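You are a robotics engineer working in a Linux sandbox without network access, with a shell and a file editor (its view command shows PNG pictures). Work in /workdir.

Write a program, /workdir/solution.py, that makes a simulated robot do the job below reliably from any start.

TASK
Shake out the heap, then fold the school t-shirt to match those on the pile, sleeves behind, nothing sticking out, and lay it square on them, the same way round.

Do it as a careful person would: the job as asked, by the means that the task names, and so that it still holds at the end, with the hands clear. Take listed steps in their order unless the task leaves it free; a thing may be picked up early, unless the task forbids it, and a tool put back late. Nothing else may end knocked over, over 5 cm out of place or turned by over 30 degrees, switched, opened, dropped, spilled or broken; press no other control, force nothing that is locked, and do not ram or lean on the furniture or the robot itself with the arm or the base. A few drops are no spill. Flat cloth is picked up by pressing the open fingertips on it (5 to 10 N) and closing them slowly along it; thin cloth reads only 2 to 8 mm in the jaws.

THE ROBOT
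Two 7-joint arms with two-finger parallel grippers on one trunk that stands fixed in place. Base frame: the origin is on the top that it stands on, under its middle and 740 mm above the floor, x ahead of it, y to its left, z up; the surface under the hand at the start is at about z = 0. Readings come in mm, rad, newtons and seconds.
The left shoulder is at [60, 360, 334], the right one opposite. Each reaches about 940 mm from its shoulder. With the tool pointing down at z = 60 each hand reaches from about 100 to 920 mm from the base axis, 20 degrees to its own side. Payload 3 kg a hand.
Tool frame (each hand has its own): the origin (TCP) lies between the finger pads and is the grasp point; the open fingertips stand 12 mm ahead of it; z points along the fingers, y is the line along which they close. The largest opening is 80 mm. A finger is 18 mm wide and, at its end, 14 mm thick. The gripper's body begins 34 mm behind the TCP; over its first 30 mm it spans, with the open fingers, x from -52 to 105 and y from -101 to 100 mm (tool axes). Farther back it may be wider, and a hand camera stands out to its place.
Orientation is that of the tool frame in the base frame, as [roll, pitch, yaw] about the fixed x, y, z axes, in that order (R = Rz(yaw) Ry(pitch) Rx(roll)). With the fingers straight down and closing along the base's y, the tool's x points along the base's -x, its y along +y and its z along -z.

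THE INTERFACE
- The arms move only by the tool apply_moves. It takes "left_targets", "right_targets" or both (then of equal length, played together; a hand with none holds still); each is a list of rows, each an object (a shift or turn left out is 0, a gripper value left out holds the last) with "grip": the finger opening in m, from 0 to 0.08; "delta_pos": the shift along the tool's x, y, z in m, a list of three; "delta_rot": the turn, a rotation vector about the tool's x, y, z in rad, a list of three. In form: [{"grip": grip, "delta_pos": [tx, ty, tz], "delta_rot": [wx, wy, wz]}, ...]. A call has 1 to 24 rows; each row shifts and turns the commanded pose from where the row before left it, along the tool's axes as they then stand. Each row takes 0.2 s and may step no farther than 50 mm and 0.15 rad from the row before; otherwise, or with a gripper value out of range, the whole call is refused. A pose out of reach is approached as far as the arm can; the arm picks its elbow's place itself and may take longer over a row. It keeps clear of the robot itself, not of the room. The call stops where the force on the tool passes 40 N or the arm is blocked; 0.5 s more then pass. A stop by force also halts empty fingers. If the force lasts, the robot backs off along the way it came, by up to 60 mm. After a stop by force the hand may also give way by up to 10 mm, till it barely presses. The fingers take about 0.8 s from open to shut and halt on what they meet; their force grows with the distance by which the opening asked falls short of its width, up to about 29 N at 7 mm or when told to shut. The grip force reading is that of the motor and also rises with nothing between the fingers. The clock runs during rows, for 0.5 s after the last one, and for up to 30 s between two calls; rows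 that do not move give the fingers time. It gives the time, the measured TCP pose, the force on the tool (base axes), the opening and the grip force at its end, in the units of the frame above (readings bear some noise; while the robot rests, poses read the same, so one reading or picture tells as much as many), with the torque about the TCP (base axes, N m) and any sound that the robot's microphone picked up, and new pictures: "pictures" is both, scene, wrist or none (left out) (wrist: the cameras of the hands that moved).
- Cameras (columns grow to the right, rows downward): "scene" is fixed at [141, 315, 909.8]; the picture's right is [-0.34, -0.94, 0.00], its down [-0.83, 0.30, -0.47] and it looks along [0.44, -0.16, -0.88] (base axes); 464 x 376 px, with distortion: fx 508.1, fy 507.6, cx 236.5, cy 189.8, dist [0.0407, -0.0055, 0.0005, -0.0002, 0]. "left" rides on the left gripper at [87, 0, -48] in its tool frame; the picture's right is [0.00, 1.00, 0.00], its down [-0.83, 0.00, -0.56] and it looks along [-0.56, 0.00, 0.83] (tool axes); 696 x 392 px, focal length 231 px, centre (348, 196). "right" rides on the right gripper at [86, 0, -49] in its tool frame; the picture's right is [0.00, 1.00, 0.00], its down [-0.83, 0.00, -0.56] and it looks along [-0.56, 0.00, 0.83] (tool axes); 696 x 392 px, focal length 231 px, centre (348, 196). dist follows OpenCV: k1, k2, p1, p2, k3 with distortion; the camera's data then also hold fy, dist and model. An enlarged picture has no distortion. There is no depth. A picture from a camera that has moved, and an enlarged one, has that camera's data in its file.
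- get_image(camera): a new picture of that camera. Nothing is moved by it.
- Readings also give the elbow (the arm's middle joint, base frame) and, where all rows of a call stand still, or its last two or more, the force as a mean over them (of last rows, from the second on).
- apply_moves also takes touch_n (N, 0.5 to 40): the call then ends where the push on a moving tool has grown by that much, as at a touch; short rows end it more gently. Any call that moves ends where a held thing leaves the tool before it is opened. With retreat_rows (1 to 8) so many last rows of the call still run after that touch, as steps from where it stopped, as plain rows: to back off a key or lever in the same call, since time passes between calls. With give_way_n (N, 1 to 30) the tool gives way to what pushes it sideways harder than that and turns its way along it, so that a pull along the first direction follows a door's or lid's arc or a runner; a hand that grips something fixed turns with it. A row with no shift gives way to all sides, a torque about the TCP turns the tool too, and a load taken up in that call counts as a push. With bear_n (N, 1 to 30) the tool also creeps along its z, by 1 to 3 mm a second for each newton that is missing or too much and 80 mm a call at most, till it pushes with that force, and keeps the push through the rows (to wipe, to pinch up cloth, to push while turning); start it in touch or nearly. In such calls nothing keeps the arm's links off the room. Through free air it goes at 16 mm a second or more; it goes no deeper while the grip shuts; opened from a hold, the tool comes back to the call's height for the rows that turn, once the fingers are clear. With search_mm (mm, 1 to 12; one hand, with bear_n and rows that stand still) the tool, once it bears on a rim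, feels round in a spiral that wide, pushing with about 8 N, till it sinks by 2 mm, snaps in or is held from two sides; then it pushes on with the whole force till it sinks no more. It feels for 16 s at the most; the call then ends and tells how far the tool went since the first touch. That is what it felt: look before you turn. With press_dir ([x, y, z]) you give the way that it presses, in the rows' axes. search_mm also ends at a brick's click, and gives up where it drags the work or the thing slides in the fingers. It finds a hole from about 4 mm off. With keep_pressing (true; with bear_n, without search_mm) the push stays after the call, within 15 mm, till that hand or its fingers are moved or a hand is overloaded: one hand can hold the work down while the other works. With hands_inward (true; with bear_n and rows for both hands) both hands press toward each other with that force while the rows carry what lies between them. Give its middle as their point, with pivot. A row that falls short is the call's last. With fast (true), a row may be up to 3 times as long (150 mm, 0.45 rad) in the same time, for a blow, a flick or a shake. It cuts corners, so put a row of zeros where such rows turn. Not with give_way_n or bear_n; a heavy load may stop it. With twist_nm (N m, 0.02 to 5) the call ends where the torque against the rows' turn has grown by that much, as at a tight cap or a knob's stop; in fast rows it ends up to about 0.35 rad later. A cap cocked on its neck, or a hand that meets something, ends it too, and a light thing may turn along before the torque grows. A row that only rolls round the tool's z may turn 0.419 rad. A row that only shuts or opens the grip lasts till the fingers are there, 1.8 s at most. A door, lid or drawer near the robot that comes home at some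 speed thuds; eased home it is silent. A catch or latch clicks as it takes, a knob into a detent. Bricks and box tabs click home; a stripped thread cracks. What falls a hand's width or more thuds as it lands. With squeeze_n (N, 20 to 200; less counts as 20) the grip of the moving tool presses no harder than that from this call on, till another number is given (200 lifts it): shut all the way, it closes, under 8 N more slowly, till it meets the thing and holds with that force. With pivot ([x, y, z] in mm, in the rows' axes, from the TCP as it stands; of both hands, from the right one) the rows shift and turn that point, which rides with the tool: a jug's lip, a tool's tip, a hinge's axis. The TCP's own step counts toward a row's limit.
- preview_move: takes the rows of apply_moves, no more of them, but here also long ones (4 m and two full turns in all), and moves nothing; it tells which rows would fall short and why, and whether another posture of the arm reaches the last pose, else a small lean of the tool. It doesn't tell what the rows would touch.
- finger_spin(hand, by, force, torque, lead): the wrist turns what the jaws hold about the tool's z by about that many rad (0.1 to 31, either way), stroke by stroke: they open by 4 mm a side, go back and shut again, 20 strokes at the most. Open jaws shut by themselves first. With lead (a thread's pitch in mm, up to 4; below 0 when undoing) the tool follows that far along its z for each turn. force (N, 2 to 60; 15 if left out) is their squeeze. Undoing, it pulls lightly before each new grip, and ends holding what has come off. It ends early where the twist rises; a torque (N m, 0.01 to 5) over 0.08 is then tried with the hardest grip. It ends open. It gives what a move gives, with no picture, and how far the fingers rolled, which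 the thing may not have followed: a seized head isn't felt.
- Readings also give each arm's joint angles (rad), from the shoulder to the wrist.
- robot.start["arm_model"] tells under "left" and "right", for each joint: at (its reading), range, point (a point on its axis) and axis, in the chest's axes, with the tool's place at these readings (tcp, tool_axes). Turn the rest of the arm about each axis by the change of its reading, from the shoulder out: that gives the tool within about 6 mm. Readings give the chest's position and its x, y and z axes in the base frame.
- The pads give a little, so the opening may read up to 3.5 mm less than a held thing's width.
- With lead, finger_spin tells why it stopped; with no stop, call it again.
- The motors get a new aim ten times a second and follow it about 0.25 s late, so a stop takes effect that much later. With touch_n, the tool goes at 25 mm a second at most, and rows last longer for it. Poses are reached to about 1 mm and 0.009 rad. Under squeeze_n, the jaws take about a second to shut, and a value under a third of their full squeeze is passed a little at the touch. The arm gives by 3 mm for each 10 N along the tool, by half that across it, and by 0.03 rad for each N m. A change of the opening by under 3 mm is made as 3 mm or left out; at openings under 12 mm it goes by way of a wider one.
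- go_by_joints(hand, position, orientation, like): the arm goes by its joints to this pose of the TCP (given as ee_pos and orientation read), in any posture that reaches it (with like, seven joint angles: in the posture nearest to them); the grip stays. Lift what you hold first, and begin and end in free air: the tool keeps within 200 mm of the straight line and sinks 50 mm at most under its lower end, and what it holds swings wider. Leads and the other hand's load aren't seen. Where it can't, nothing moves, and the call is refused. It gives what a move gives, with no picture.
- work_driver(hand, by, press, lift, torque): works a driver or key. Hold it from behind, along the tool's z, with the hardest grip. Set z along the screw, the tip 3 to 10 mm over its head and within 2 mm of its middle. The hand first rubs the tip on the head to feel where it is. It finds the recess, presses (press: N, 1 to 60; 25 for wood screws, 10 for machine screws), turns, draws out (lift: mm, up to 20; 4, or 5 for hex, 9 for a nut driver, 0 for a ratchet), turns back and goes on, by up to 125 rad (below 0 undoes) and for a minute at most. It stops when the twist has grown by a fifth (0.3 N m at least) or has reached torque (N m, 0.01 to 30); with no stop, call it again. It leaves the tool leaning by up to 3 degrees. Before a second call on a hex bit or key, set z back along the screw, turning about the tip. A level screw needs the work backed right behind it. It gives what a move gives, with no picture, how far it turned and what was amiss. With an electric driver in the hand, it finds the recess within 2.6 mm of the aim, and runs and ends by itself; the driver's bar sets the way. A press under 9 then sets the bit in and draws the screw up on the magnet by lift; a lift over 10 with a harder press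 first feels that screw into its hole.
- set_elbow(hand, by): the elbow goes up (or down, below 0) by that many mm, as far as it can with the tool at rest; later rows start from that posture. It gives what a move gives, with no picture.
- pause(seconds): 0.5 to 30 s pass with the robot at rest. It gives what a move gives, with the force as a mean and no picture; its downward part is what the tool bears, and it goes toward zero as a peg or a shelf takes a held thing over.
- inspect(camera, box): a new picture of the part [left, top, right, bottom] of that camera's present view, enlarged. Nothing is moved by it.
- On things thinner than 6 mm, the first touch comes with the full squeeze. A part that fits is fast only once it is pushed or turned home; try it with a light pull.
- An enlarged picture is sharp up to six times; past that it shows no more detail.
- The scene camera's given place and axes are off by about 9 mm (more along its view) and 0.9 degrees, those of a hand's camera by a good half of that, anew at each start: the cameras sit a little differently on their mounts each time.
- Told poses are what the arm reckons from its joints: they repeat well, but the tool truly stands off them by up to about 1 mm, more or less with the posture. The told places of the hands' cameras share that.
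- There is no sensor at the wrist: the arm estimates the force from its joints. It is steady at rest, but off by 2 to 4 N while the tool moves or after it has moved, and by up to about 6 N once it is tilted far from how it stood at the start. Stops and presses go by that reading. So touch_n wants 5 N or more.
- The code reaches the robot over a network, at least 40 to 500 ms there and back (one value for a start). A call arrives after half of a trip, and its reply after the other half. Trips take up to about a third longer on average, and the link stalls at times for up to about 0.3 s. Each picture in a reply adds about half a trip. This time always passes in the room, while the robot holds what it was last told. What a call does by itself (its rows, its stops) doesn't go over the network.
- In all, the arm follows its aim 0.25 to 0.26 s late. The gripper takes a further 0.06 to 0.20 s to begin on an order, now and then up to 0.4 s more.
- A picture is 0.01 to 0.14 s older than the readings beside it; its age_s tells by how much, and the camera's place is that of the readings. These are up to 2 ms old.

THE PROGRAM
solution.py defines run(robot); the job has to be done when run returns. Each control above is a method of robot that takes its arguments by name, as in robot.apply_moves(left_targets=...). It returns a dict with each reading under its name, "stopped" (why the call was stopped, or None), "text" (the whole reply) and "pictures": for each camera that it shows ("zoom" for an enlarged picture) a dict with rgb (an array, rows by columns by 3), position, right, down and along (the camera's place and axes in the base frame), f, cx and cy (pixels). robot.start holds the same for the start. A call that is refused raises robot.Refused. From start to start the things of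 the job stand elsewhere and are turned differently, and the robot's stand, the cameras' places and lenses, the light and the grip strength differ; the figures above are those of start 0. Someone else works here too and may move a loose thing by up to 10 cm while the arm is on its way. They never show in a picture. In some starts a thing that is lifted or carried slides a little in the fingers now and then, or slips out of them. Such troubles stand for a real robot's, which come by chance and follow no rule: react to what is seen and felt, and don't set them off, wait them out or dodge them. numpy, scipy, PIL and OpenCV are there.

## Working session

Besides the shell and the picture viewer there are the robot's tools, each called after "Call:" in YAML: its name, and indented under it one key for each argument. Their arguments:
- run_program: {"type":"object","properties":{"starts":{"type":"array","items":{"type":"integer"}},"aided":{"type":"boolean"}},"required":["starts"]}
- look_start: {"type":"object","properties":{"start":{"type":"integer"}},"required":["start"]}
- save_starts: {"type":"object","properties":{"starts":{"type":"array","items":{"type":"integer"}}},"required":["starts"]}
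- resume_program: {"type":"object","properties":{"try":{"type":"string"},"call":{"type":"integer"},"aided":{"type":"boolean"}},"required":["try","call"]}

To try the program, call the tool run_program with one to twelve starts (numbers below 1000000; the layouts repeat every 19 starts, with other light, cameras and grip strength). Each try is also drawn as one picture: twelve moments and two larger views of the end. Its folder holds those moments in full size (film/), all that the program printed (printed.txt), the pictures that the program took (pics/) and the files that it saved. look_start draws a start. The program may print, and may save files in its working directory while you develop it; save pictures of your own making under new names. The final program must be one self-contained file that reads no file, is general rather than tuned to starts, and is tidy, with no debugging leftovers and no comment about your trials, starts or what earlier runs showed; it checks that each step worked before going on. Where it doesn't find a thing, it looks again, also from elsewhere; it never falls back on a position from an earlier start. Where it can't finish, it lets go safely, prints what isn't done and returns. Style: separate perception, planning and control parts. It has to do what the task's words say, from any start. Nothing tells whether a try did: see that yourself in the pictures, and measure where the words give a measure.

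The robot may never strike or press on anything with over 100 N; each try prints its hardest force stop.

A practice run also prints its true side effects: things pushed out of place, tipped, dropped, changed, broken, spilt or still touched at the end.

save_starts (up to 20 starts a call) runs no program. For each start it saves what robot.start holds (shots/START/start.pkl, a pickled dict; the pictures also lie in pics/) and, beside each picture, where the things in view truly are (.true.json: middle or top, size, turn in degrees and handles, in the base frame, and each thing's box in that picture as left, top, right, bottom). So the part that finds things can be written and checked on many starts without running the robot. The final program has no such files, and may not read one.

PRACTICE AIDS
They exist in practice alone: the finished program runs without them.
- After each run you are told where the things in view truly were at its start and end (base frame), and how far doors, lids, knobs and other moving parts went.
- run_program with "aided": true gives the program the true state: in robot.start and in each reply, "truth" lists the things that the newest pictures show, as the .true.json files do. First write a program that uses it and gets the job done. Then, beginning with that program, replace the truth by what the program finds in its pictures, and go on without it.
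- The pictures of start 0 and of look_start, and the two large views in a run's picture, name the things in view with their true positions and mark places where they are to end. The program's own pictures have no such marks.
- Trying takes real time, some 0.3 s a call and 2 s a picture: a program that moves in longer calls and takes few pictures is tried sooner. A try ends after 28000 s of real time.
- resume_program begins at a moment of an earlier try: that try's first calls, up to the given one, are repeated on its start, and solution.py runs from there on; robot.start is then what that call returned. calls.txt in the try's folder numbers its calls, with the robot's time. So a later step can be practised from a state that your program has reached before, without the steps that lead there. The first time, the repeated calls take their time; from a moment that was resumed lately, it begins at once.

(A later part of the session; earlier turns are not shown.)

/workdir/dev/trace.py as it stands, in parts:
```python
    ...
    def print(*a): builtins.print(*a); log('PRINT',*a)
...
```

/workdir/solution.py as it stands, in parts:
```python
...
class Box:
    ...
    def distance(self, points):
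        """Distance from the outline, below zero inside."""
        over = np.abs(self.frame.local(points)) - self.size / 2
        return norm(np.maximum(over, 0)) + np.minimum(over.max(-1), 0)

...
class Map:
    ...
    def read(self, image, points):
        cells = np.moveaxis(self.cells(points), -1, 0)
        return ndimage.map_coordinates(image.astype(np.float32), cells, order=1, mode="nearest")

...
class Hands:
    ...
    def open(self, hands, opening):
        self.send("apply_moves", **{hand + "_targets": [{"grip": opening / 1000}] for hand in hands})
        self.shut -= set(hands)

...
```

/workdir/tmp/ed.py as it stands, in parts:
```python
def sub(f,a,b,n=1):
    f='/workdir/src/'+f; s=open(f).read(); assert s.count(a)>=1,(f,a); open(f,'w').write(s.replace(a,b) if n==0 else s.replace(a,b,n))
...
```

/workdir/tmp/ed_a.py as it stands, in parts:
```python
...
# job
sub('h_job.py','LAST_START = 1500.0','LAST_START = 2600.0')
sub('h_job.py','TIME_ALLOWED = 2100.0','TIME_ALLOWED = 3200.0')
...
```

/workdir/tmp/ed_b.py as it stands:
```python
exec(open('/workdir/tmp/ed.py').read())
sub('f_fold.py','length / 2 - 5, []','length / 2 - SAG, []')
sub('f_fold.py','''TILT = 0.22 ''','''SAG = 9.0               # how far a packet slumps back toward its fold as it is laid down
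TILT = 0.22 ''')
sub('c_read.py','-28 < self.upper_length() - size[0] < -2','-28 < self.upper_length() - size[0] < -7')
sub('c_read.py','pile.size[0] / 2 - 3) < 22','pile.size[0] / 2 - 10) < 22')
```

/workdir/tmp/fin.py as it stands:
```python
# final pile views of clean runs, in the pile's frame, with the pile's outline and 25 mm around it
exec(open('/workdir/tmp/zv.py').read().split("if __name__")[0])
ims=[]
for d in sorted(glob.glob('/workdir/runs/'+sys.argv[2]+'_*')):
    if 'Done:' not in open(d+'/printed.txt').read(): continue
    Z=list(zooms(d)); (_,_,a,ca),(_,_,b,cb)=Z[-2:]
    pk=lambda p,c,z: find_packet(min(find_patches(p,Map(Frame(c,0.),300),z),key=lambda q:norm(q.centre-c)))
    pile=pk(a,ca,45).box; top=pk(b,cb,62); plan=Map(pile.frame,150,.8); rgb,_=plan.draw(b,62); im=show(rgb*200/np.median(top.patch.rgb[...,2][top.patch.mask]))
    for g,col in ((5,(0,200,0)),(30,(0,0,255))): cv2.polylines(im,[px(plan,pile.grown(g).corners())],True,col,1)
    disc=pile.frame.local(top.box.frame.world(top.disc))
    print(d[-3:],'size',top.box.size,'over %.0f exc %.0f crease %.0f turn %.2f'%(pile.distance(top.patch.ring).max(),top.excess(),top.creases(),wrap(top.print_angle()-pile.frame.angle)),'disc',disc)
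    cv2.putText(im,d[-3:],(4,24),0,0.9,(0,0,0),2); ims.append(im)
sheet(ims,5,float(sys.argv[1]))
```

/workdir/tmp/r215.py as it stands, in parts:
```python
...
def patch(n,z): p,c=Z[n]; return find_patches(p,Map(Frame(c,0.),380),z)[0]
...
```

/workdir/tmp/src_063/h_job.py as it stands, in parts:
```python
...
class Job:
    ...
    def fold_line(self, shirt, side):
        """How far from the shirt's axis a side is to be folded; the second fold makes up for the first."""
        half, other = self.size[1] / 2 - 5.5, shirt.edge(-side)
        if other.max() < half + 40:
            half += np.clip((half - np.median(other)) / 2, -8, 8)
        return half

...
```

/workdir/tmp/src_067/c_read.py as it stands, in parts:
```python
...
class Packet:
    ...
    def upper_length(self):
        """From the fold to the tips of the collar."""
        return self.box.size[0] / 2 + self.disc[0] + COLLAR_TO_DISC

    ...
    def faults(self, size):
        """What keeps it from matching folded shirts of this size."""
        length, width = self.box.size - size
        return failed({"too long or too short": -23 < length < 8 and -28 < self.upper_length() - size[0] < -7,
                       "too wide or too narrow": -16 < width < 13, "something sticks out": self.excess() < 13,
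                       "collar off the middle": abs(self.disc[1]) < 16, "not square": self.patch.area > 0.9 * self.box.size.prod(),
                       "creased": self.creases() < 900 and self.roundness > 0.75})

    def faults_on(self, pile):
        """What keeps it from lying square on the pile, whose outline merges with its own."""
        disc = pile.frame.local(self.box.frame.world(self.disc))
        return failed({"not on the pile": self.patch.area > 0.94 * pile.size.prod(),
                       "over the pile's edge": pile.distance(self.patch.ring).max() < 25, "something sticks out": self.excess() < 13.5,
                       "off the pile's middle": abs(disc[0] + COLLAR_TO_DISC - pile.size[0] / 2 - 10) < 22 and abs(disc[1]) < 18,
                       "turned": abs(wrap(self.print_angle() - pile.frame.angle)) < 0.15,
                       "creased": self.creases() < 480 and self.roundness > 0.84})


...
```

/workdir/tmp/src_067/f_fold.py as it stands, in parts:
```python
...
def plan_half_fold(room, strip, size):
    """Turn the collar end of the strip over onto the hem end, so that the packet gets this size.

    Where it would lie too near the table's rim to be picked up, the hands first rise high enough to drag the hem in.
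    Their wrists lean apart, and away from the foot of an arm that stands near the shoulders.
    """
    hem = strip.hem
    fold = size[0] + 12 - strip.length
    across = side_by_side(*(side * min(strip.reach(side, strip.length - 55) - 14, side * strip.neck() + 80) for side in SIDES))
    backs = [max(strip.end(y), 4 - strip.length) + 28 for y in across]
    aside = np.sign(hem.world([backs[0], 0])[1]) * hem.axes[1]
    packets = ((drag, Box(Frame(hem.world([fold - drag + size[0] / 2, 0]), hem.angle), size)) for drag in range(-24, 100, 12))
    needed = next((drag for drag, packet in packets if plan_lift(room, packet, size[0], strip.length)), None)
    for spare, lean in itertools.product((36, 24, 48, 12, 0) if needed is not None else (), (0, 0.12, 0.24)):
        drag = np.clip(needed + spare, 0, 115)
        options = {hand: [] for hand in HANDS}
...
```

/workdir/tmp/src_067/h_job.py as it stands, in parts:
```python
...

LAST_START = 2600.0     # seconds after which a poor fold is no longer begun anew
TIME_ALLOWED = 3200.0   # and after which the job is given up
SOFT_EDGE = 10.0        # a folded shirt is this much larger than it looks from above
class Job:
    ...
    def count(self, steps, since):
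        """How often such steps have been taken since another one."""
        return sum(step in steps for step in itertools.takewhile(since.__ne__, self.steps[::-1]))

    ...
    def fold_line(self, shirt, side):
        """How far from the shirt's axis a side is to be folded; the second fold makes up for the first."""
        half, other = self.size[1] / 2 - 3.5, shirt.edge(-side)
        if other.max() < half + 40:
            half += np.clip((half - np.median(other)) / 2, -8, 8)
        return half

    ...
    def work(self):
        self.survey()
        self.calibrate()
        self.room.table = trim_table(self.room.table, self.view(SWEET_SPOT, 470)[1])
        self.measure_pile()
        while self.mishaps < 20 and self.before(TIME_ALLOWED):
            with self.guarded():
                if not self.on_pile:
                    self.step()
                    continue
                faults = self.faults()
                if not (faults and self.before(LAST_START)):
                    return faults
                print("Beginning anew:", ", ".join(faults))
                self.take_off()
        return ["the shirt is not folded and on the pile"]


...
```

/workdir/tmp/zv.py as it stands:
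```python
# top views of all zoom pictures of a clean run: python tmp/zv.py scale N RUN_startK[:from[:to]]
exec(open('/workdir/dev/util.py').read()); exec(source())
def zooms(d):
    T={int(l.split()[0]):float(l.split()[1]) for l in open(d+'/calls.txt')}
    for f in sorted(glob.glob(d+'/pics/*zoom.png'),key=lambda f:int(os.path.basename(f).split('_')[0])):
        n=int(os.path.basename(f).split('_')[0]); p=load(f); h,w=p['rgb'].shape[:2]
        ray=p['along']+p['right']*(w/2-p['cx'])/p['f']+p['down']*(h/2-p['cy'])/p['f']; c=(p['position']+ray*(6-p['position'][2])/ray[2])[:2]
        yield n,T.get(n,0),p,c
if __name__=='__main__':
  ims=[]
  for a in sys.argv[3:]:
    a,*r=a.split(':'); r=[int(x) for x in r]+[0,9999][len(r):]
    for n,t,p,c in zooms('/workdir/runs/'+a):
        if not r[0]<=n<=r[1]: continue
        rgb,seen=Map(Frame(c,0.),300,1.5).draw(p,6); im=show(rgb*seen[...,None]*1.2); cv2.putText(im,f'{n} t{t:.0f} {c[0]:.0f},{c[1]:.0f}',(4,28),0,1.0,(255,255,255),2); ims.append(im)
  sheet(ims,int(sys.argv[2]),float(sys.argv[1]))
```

```bash
cd /workdir; cat > tmp/ed_c.py <<'E'
exec(open('/workdir/tmp/ed.py').read())
sub('f_fold.py','fold = size[0] + 12 - strip.length','fold = size[0] + 9 - strip.length')
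sub('h_job.py','self.size[1] / 2 - 3.5','self.size[1] / 2 - 5')
sub('c_read.py','-28 < self.upper_length() - size[0] < -7','-28 < self.upper_length() - size[0] < -4')
sub('c_read.py','pile.distance(self.patch.ring).max() < 25','pile.distance(self.patch.ring).max() < 20.5')
sub('h_job.py','LAST_START = 2600.0','LAST_START = 4200.0')
sub('h_job.py','TIME_ALLOWED = 3200.0','TIME_ALLOWED = 5000.0')
sub('h_job.py','self.mishaps < 20','self.mishaps < 30')
E
python tmp/ed_c.py; ./mk.sh; diff tmp/solution_067.py solution.py | grep '^>' | cut -c1-170; python - <<'E'
import ast,re,collections
s=open('/workdir/solution.py').read(); t=ast.parse(s)
names=[n.name for n in ast.walk(t) if isinstance(n,(ast.FunctionDef,ast.ClassDef))]+[x.id for n in t.body if isinstance(n,ast.Assign) for g in n.targets for x in ast.walk(g) if isinstance(x,ast.Name)]
print('unused',[n for n in set(names) if len(re.findall(r'\b'+n+r'\b',s))<2 and not n.startswith('__')])
print(re.findall(r'.*(?:open\(|pickle|truth|trial|TODO|debug|start \d).*',s)); print(max(map(len,s.split('\n'))),s.count('\n'))
E
grep -n '#' solution.py | cut -c1-170 | awk -F'#' '{print $2}' | cut -c1-150; python tmp/r215.py | tail -3; cp -r src tmp/src_068; cp solution.py tmp/solution_068.py
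```

```text
>         return failed({"too long or too short": -23 < length < 8 and -28 < self.upper_length() - size[0] < -4,
>                        "over the pile's edge": pile.distance(self.patch.ring).max() < 20.5, "something sticks out": self.excess() < 13.5,
>     fold = size[0] + 9 - strip.length
> LAST_START = 4200.0     # seconds after which a poor fold is no longer begun anew
> TIME_ALLOWED = 5000.0   # and after which the job is given up
>         half, other = self.size[1] / 2 - 5, shirt.edge(-side)
>         while self.mishaps < 30 and self.before(TIME_ALLOWED):
unused []
['    def open(self, hands, opening):', '        self.open(hands, opening)', '        self.hands.open(HANDS, 30)']
152 1846
 ------------------------------------------------------------------ geometry
 ---------------------------------------------------------------- perception
 spacing of the points of an outline
 from the tips of the collar to the middle of the print's disc
 its body, heading toward the collar
 a ridge makes the disc look narrow
 ------------------------------------------------------------------ planning
 A hand's pose is [x, y, z, yaw, lean, sway]. At yaw 0 the fingers close along y and the camera is on
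 the near side; a lean above 0 tips the fingers toward the arm's own foot, a sway above 0 to its left.
 how far the fingertips stand ahead of the tool point
 height of the tool point with the fingertips on flat cloth
 how far above its grip a hand waits
 height from which an empty hand passes over the cloth and the pile
 and over whatever stands beside the table
 Room is left for furniture at the table's rim and for things on it: how far they reach over the rim, and how high.
 Along a forearm, which bows out to its left: the share of the way to the elbow, the bow and the radius.
 the board under the pile shows by this much
 An action gives each working hand its key poses: over the cloth, down on it, shut on it,
 the way that it carries the cloth, and last its two poses after letting go.
 height at which the shirt hangs free from one point
 how far it hangs down from two points
 where both hands work most easily
 left and right
 The shirt is folded face down, hem away from the robot: first each side onto the back, then the collar end
 onto the hem, which turns the front up. That packet is hung from its open end and laid on the pile.
 how far from the hem the shirt is taken at its corners
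 how far from its middle the shirt is taken at its shoulders
 how near the hands may come, side by side
 how far each then moves out, to keep the cloth between them taut
 the length of cloth that the last fold takes up
 how much of each layer the fingers need to lift the packet
 how far a packet slumps back toward its fold as it is laid down
 lets one finger reach the table while the other stands on the packet
 how far hands that work side by side lean away from each other
 ------------------------------------------------------------------- control
 ------------------------------------------------------------------- the job
 seconds after which a poor fold is no longer begun anew
 and after which the job is given up
 a folded shirt is this much larger than it looks from above
 the middle of the shirt, as last seen or laid
 the point by which it was last shaken, where that came to lie
 where the hem is to lie for folding
 and where else it might
 length and width of the shirts on the pile
 the shirt, while it is being folded
 whether the shirt may lie on the pile
 Looking
 Opening the shirt out
 A wrist that is stretched out straight can get stuck; bent, it comes free.
 Folding
 Laying it on the pile
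 ever less room to spare at the rim
851 ends 0.2
0.9507660876723109 ['too long or too short', 'something sticks out']
0.9127004600519983 ['creased']
```

Call:
run_program:
  starts: [250,251,252,261,262,265]

```text
start 250: the program ran to its end; ended at 343 s after 167 calls; force stops 0; side effects: none; picture: runs/068_start250/film.png
truly, at the start (base frame, mm): blue school t-shirt middle [470.0, 476.0, 32.0], its own corners (two of the hem, then the upper outer ends) [[391.0, 471.0, 1.0], [463.0, 480.0, 1.0], [521.0, 379.0, 1.0], [414.0, 552.0, 1.0]], the middle of its top edge [554.0, 455.0, 5.0], 21% lying open; dial middle [750.0, 10.0, 208.0], turned to 0.0 degrees (shut 0.0, open 355.0); kitchen timer middle [750.0, 10.0, 177.0], turned 0.0 degrees; empty can middle [920.0, 50.0, 219.0], turned 0.0 degrees; kitchen scale middle [780.0, -250.0, 169.0], turned 0.0 degrees
truly, at the end (base frame, mm): blue school t-shirt middle [287.0, -310.0, 65.0], its own corners (two of the hem, then the upper outer ends) [[373.0, -249.0, 56.0], [382.0, -314.0, 61.0], [265.0, -378.0, 64.0], [238.0, -239.0, 58.0]], the middle of its top edge [395.0, -304.0, 53.0], 25% lying open
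truly, parts that move: dial turns from 0 (shut) to 355 (open) degrees: 0 at the start, 0 to 0 on the way, 0 at the end; gadget drawer slides from 0 (shut) to 390 (open) mm: 0 at the start, 0 to 0 on the way, 0 at the end; tub drawer slides from 0 (shut) to 390 (open) mm: 0 at the start, 0 to 0 on the way, 0 at the end; kitchen scale tare button slides from 0 (shut) to 2 (open) mm: -0 at the start, -0 to -0 on the way, -0 at the end
Done: the shirt lies folded on the pile.

start 251: the program ran to its end; ended at 1573 s after 715 calls; force stops 0; side effects: none; picture: runs/068_start251/film.png
truly, at the start (base frame, mm): blue school t-shirt middle [471.0, 475.0, 32.0], its own corners (two of the hem, then the upper outer ends) [[393.0, 460.0, 1.0], [464.0, 478.0, 1.0], [534.0, 385.0, 1.0], [406.0, 544.0, 1.0]], the middle of its top edge [557.0, 465.0, 5.0], 21% lying open; dial middle [750.0, 10.0, 208.0], turned to 0.0 degrees (shut 0.0, open 355.0); kitchen timer middle [750.0, 10.0, 177.0], turned 0.0 degrees; empty can middle [920.0, 50.0, 219.0], turned 0.0 degrees; kitchen scale middle [780.0, -250.0, 169.0], turned 0.0 degrees
truly, at the end (base frame, mm): blue school t-shirt middle [304.0, -290.0, 64.0], its own corners (two of the hem, then the upper outer ends) [[374.0, -196.0, 78.0], [398.0, -288.0, 60.0], [351.0, -338.0, 58.0], [293.0, -272.0, 57.0]], the middle of its top edge [403.0, -263.0, 58.0], 27% lying open
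truly, parts that move: dial turns from 0 (shut) to 355 (open) degrees: 0 at the start, 0 to 0 on the way, 0 at the end; gadget drawer slides from 0 (shut) to 390 (open) mm: 0 at the start, 0 to 0 on the way, 0 at the end; tub drawer slides from 0 (shut) to 390 (open) mm: 0 at the start, 0 to 0 on the way, 0 at the end; kitchen scale tare button slides from 0 (shut) to 2 (open) mm: -0 at the start, -0 to -0 on the way, -0 at the end
Looking again: the arms can't reach down onto the pile
Looking again: no cloth between the fingers
Beginning anew: collar off the middle
Done: the shirt lies folded on the pile.

start 252: the program ran to its end; ended at 735 s after 326 calls; force stops 0; side effects: none; picture: runs/068_start252/film.png
truly, at the start (base frame, mm): blue school t-shirt middle [470.0, 402.0, 32.0], its own corners (two of the hem, then the upper outer ends) [[398.0, 368.0, 1.0], [463.0, 403.0, 1.0], [553.0, 328.0, 1.0], [391.0, 453.0, 1.0]], the middle of its top edge [557.0, 412.0, 5.0], 20% lying open; dial middle [800.0, -90.0, 208.0], turned to 0.0 degrees (shut 0.0, open 355.0); kitchen timer middle [800.0, -90.0, 177.0], turned 0.0 degrees; empty can middle [970.0, -50.0, 219.0], turned 0.0 degrees
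truly, at the end (base frame, mm): blue school t-shirt middle [335.0, -376.0, 64.0], its own corners (two of the hem, then the upper outer ends) [[428.0, -364.0, 61.0], [420.0, -420.0, 61.0], [332.0, -461.0, 65.0], [323.0, -311.0, 66.0]], the middle of its top edge [438.0, -389.0, 51.0], 25% lying open; folded school t-shirt middle [342.0, -382.0, 39.0], turned -94.0 degrees
truly, parts that move: dial turns from 0 (shut) to 355 (open) degrees: 0 at the start, 0 to 0 on the way, 0 at the end; gadget drawer slides from 0 (shut) to 390 (open) mm: 0 at the start, 0 to 0 on the way, 0 at the end; tub drawer slides from 0 (shut) to 390 (open) mm: 0 at the start, 0 to 0 on the way, 0 at the end
Beginning anew: creased
Done: the shirt lies folded on the pile.

start 261: the program ran to its end; ended at 293 s after 123 calls; force stops 0; side effects: none; picture: runs/068_start261/film.png
truly, at the start (base frame, mm): blue school t-shirt middle [555.0, 362.0, 32.0], its own corners (two of the hem, then the upper outer ends) [[475.0, 361.0, 1.0], [548.0, 366.0, 1.0], [599.0, 261.0, 1.0], [503.0, 441.0, 1.0]], the middle of its top edge [637.0, 335.0, 5.0], 21% lying open; dial middle [800.0, -140.0, 208.0], turned to 0.0 degrees (shut 0.0, open 355.0); kitchen timer middle [800.0, -140.0, 177.0], turned 0.0 degrees; empty can middle [970.0, -100.0, 219.0], turned 0.0 degrees
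truly, at the end (base frame, mm): blue school t-shirt middle [315.0, -434.0, 63.0], its own corners (two of the hem, then the upper outer ends) [[426.0, -445.0, 55.0], [374.0, -519.0, 60.0], [319.0, -422.0, 69.0], [339.0, -387.0, 60.0]], the middle of its top edge [409.0, -491.0, 52.0], 28% lying open; folded school t-shirt middle [318.0, -439.0, 39.0], turned -119.0 degrees; folded school t-shirt middle [316.0, -430.0, 18.0], turned -122.0 degrees
truly, parts that move: dial turns from 0 (shut) to 355 (open) degrees: 0 at the start, 0 to 0 on the way, 0 at the end; gadget drawer slides from 0 (shut) to 390 (open) mm: 0 at the start, 0 to 0 on the way, 0 at the end
Done: the shirt lies folded on the pile.

start 262: the program ran to its end; ended at 3399 s after 1408 calls; force stops 0; side effects: none; picture: runs/068_start262/film.png
truly, at the start (base frame, mm): blue school t-shirt middle [494.0, 278.0, 32.0], its own corners (two of the hem, then the upper outer ends) [[416.0, 291.0, 1.0], [488.0, 283.0, 1.0], [521.0, 171.0, 1.0], [457.0, 365.0, 1.0]], the middle of its top edge [571.0, 238.0, 5.0], 20% lying open; dial middle [750.0, -190.0, 208.0], turned to 0.0 degrees (shut 0.0, open 355.0); kitchen timer middle [750.0, -190.0, 177.0], turned 0.0 degrees; empty can middle [920.0, -150.0, 219.0], turned 0.0 degrees
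truly, at the end (base frame, mm): blue school t-shirt middle [305.0, -513.0, 64.0], its own corners (two of the hem, then the upper outer ends) [[400.0, -468.0, 58.0], [400.0, -540.0, 55.0], [321.0, -482.0, 70.0], [304.0, -427.0, 66.0]], the middle of its top edge [404.0, -503.0, 58.0], 27% lying open; folded school t-shirt middle [307.0, -518.0, 39.0], turned -80.0 degrees; folded school t-shirt middle [307.0, -508.0, 18.0], turned -83.0 degrees; laundry board middle [304.0, -515.0, 4.0], turned -81.0 degrees
truly, parts that move: dial turns from 0 (shut) to 355 (open) degrees: 0 at the start, 0 to 0 on the way, 0 at the end; gadget drawer slides from 0 (shut) to 390 (open) mm: 0 at the start, 0 to 0 on the way, 0 at the end; tub drawer slides from 0 (shut) to 390 (open) mm: 0 at the start, 0 to 0 on the way, 0 at the end
Looking again: stopped in row 2 (left hand): the held thing left the tool; the commanded pose is now the measured one
Beginning anew: too long or too short
Beginning anew: too long or too short
Beginning anew: something sticks out
Beginning anew: too wide or too narrow, something sticks out
Beginning anew: too long or too short
Beginning anew: over the pile's edge
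Beginning anew: over the pile's edge, off the pile's middle, creased
Beginning anew: collar off the middle
Beginning anew: too wide or too narrow, something sticks out
Done: the shirt lies folded on the pile.

start 265: the program ran to its end; ended at 337 s after 138 calls; force stops 1, the hardest at 40 N; side effects: none; picture: runs/068_start265/film.png
truly, at the start (base frame, mm): blue school t-shirt middle [538.0, 302.0, 32.0], its own corners (two of the hem, then the upper outer ends) [[458.0, 302.0, 1.0], [531.0, 306.0, 1.0], [582.0, 201.0, 1.0], [487.0, 382.0, 1.0]], the middle of its top edge [620.0, 275.0, 5.0], 21% lying open; dial middle [800.0, -140.0, 208.0], turned to 0.0 degrees (shut 0.0, open 355.0); kitchen timer middle [800.0, -140.0, 177.0], turned 0.0 degrees; empty can middle [970.0, -100.0, 219.0], turned 0.0 degrees
truly, at the end (base frame, mm): blue school t-shirt middle [307.0, -416.0, 62.0], its own corners (two of the hem, then the upper outer ends) [[400.0, -386.0, 63.0], [397.0, -457.0, 60.0], [343.0, -400.0, 54.0], [269.0, -326.0, 53.0]], the middle of its top edge [421.0, -397.0, 53.0], 29% lying open; folded school t-shirt middle [315.0, -414.0, 39.0], turned -84.0 degrees; folded school t-shirt middle [315.0, -408.0, 18.0], turned -87.0 degrees
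truly, parts that move: dial turns from 0 (shut) to 355 (open) degrees: 0 at the start, 0 to 0 on the way, 0 at the end; gadget drawer slides from 0 (shut) to 390 (open) mm: 0 at the start, 0 to 0 on the way, 0 at the end
Done: the shirt lies folded on the pile.
```

```bash
cd /workdir; cmp solution.py runs/068_start250/solution.py && echo same; python tmp/fin.py 1 068
```

```text
same
250 size [212.7 186.1] over 13 exc 2 crease 317 turn 0.03 disc [ -4.4 -13.4]
251 size [219.4 189.4] over 16 exc 3 crease 85 turn 0.05 disc [  7.1 -18. ]
252 size [219.4 181.1] over 11 exc 4 crease 175 turn -0.08 disc [3.4 7.8]
261 size [219.8 190.1] over 17 exc 2 crease 16 turn -0.01 disc [-8.6 -1.7]
262 size [213.9 191.7] over 12 exc 5 crease 141 turn -0.05 disc [-3.6  0.6]
265 size [215.1 203. ] over 16 exc 4 crease 33 turn 0.05 disc [-6.8  0.5]
```

View /workdir/tmp/m.png

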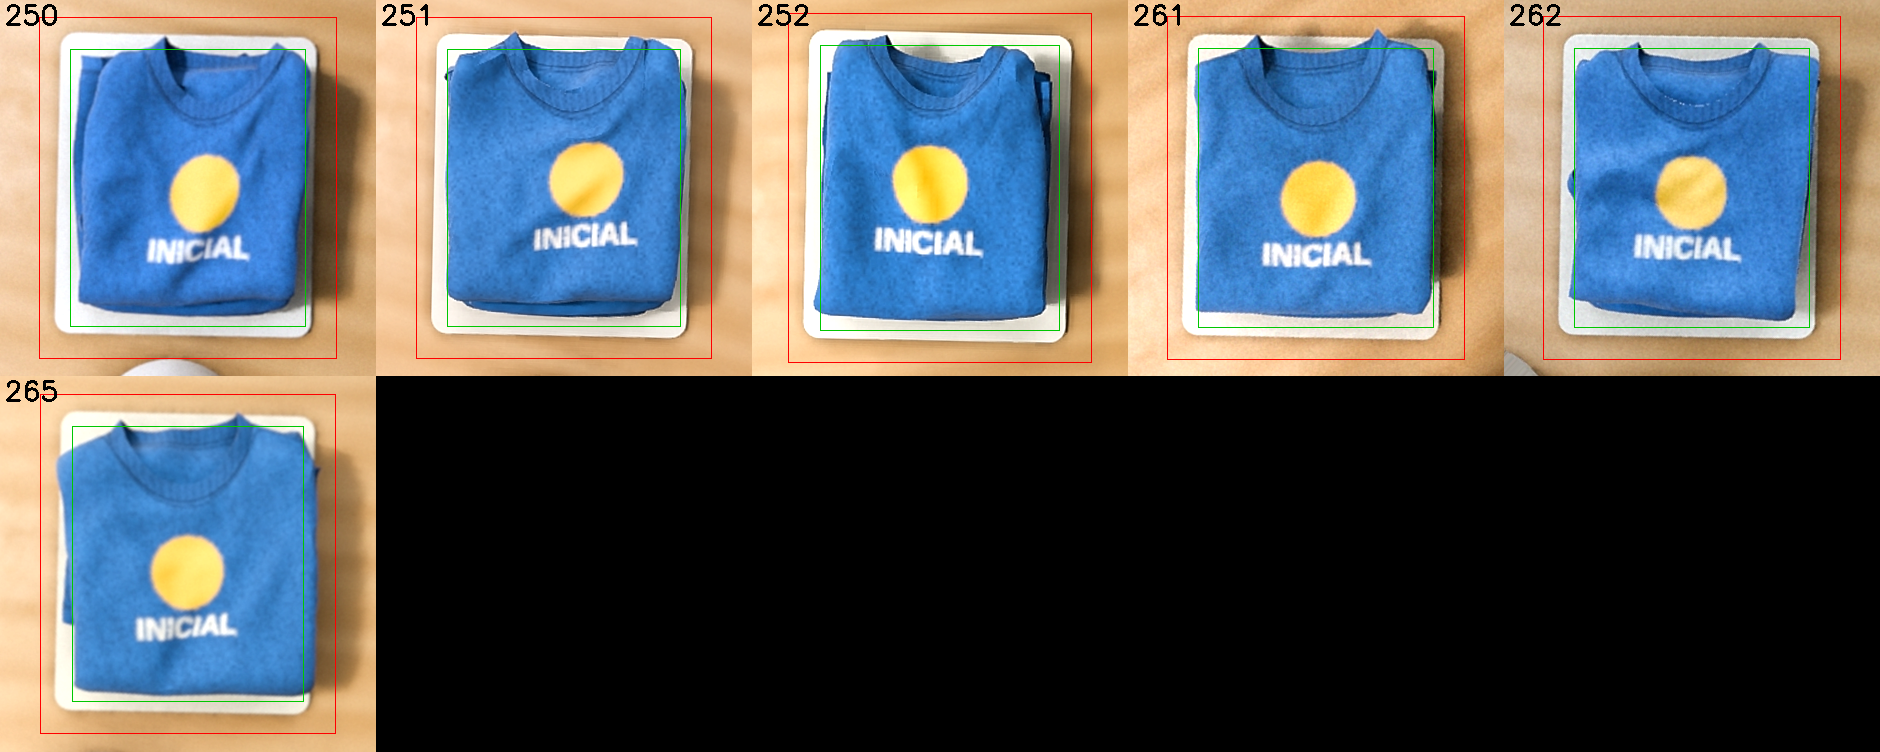

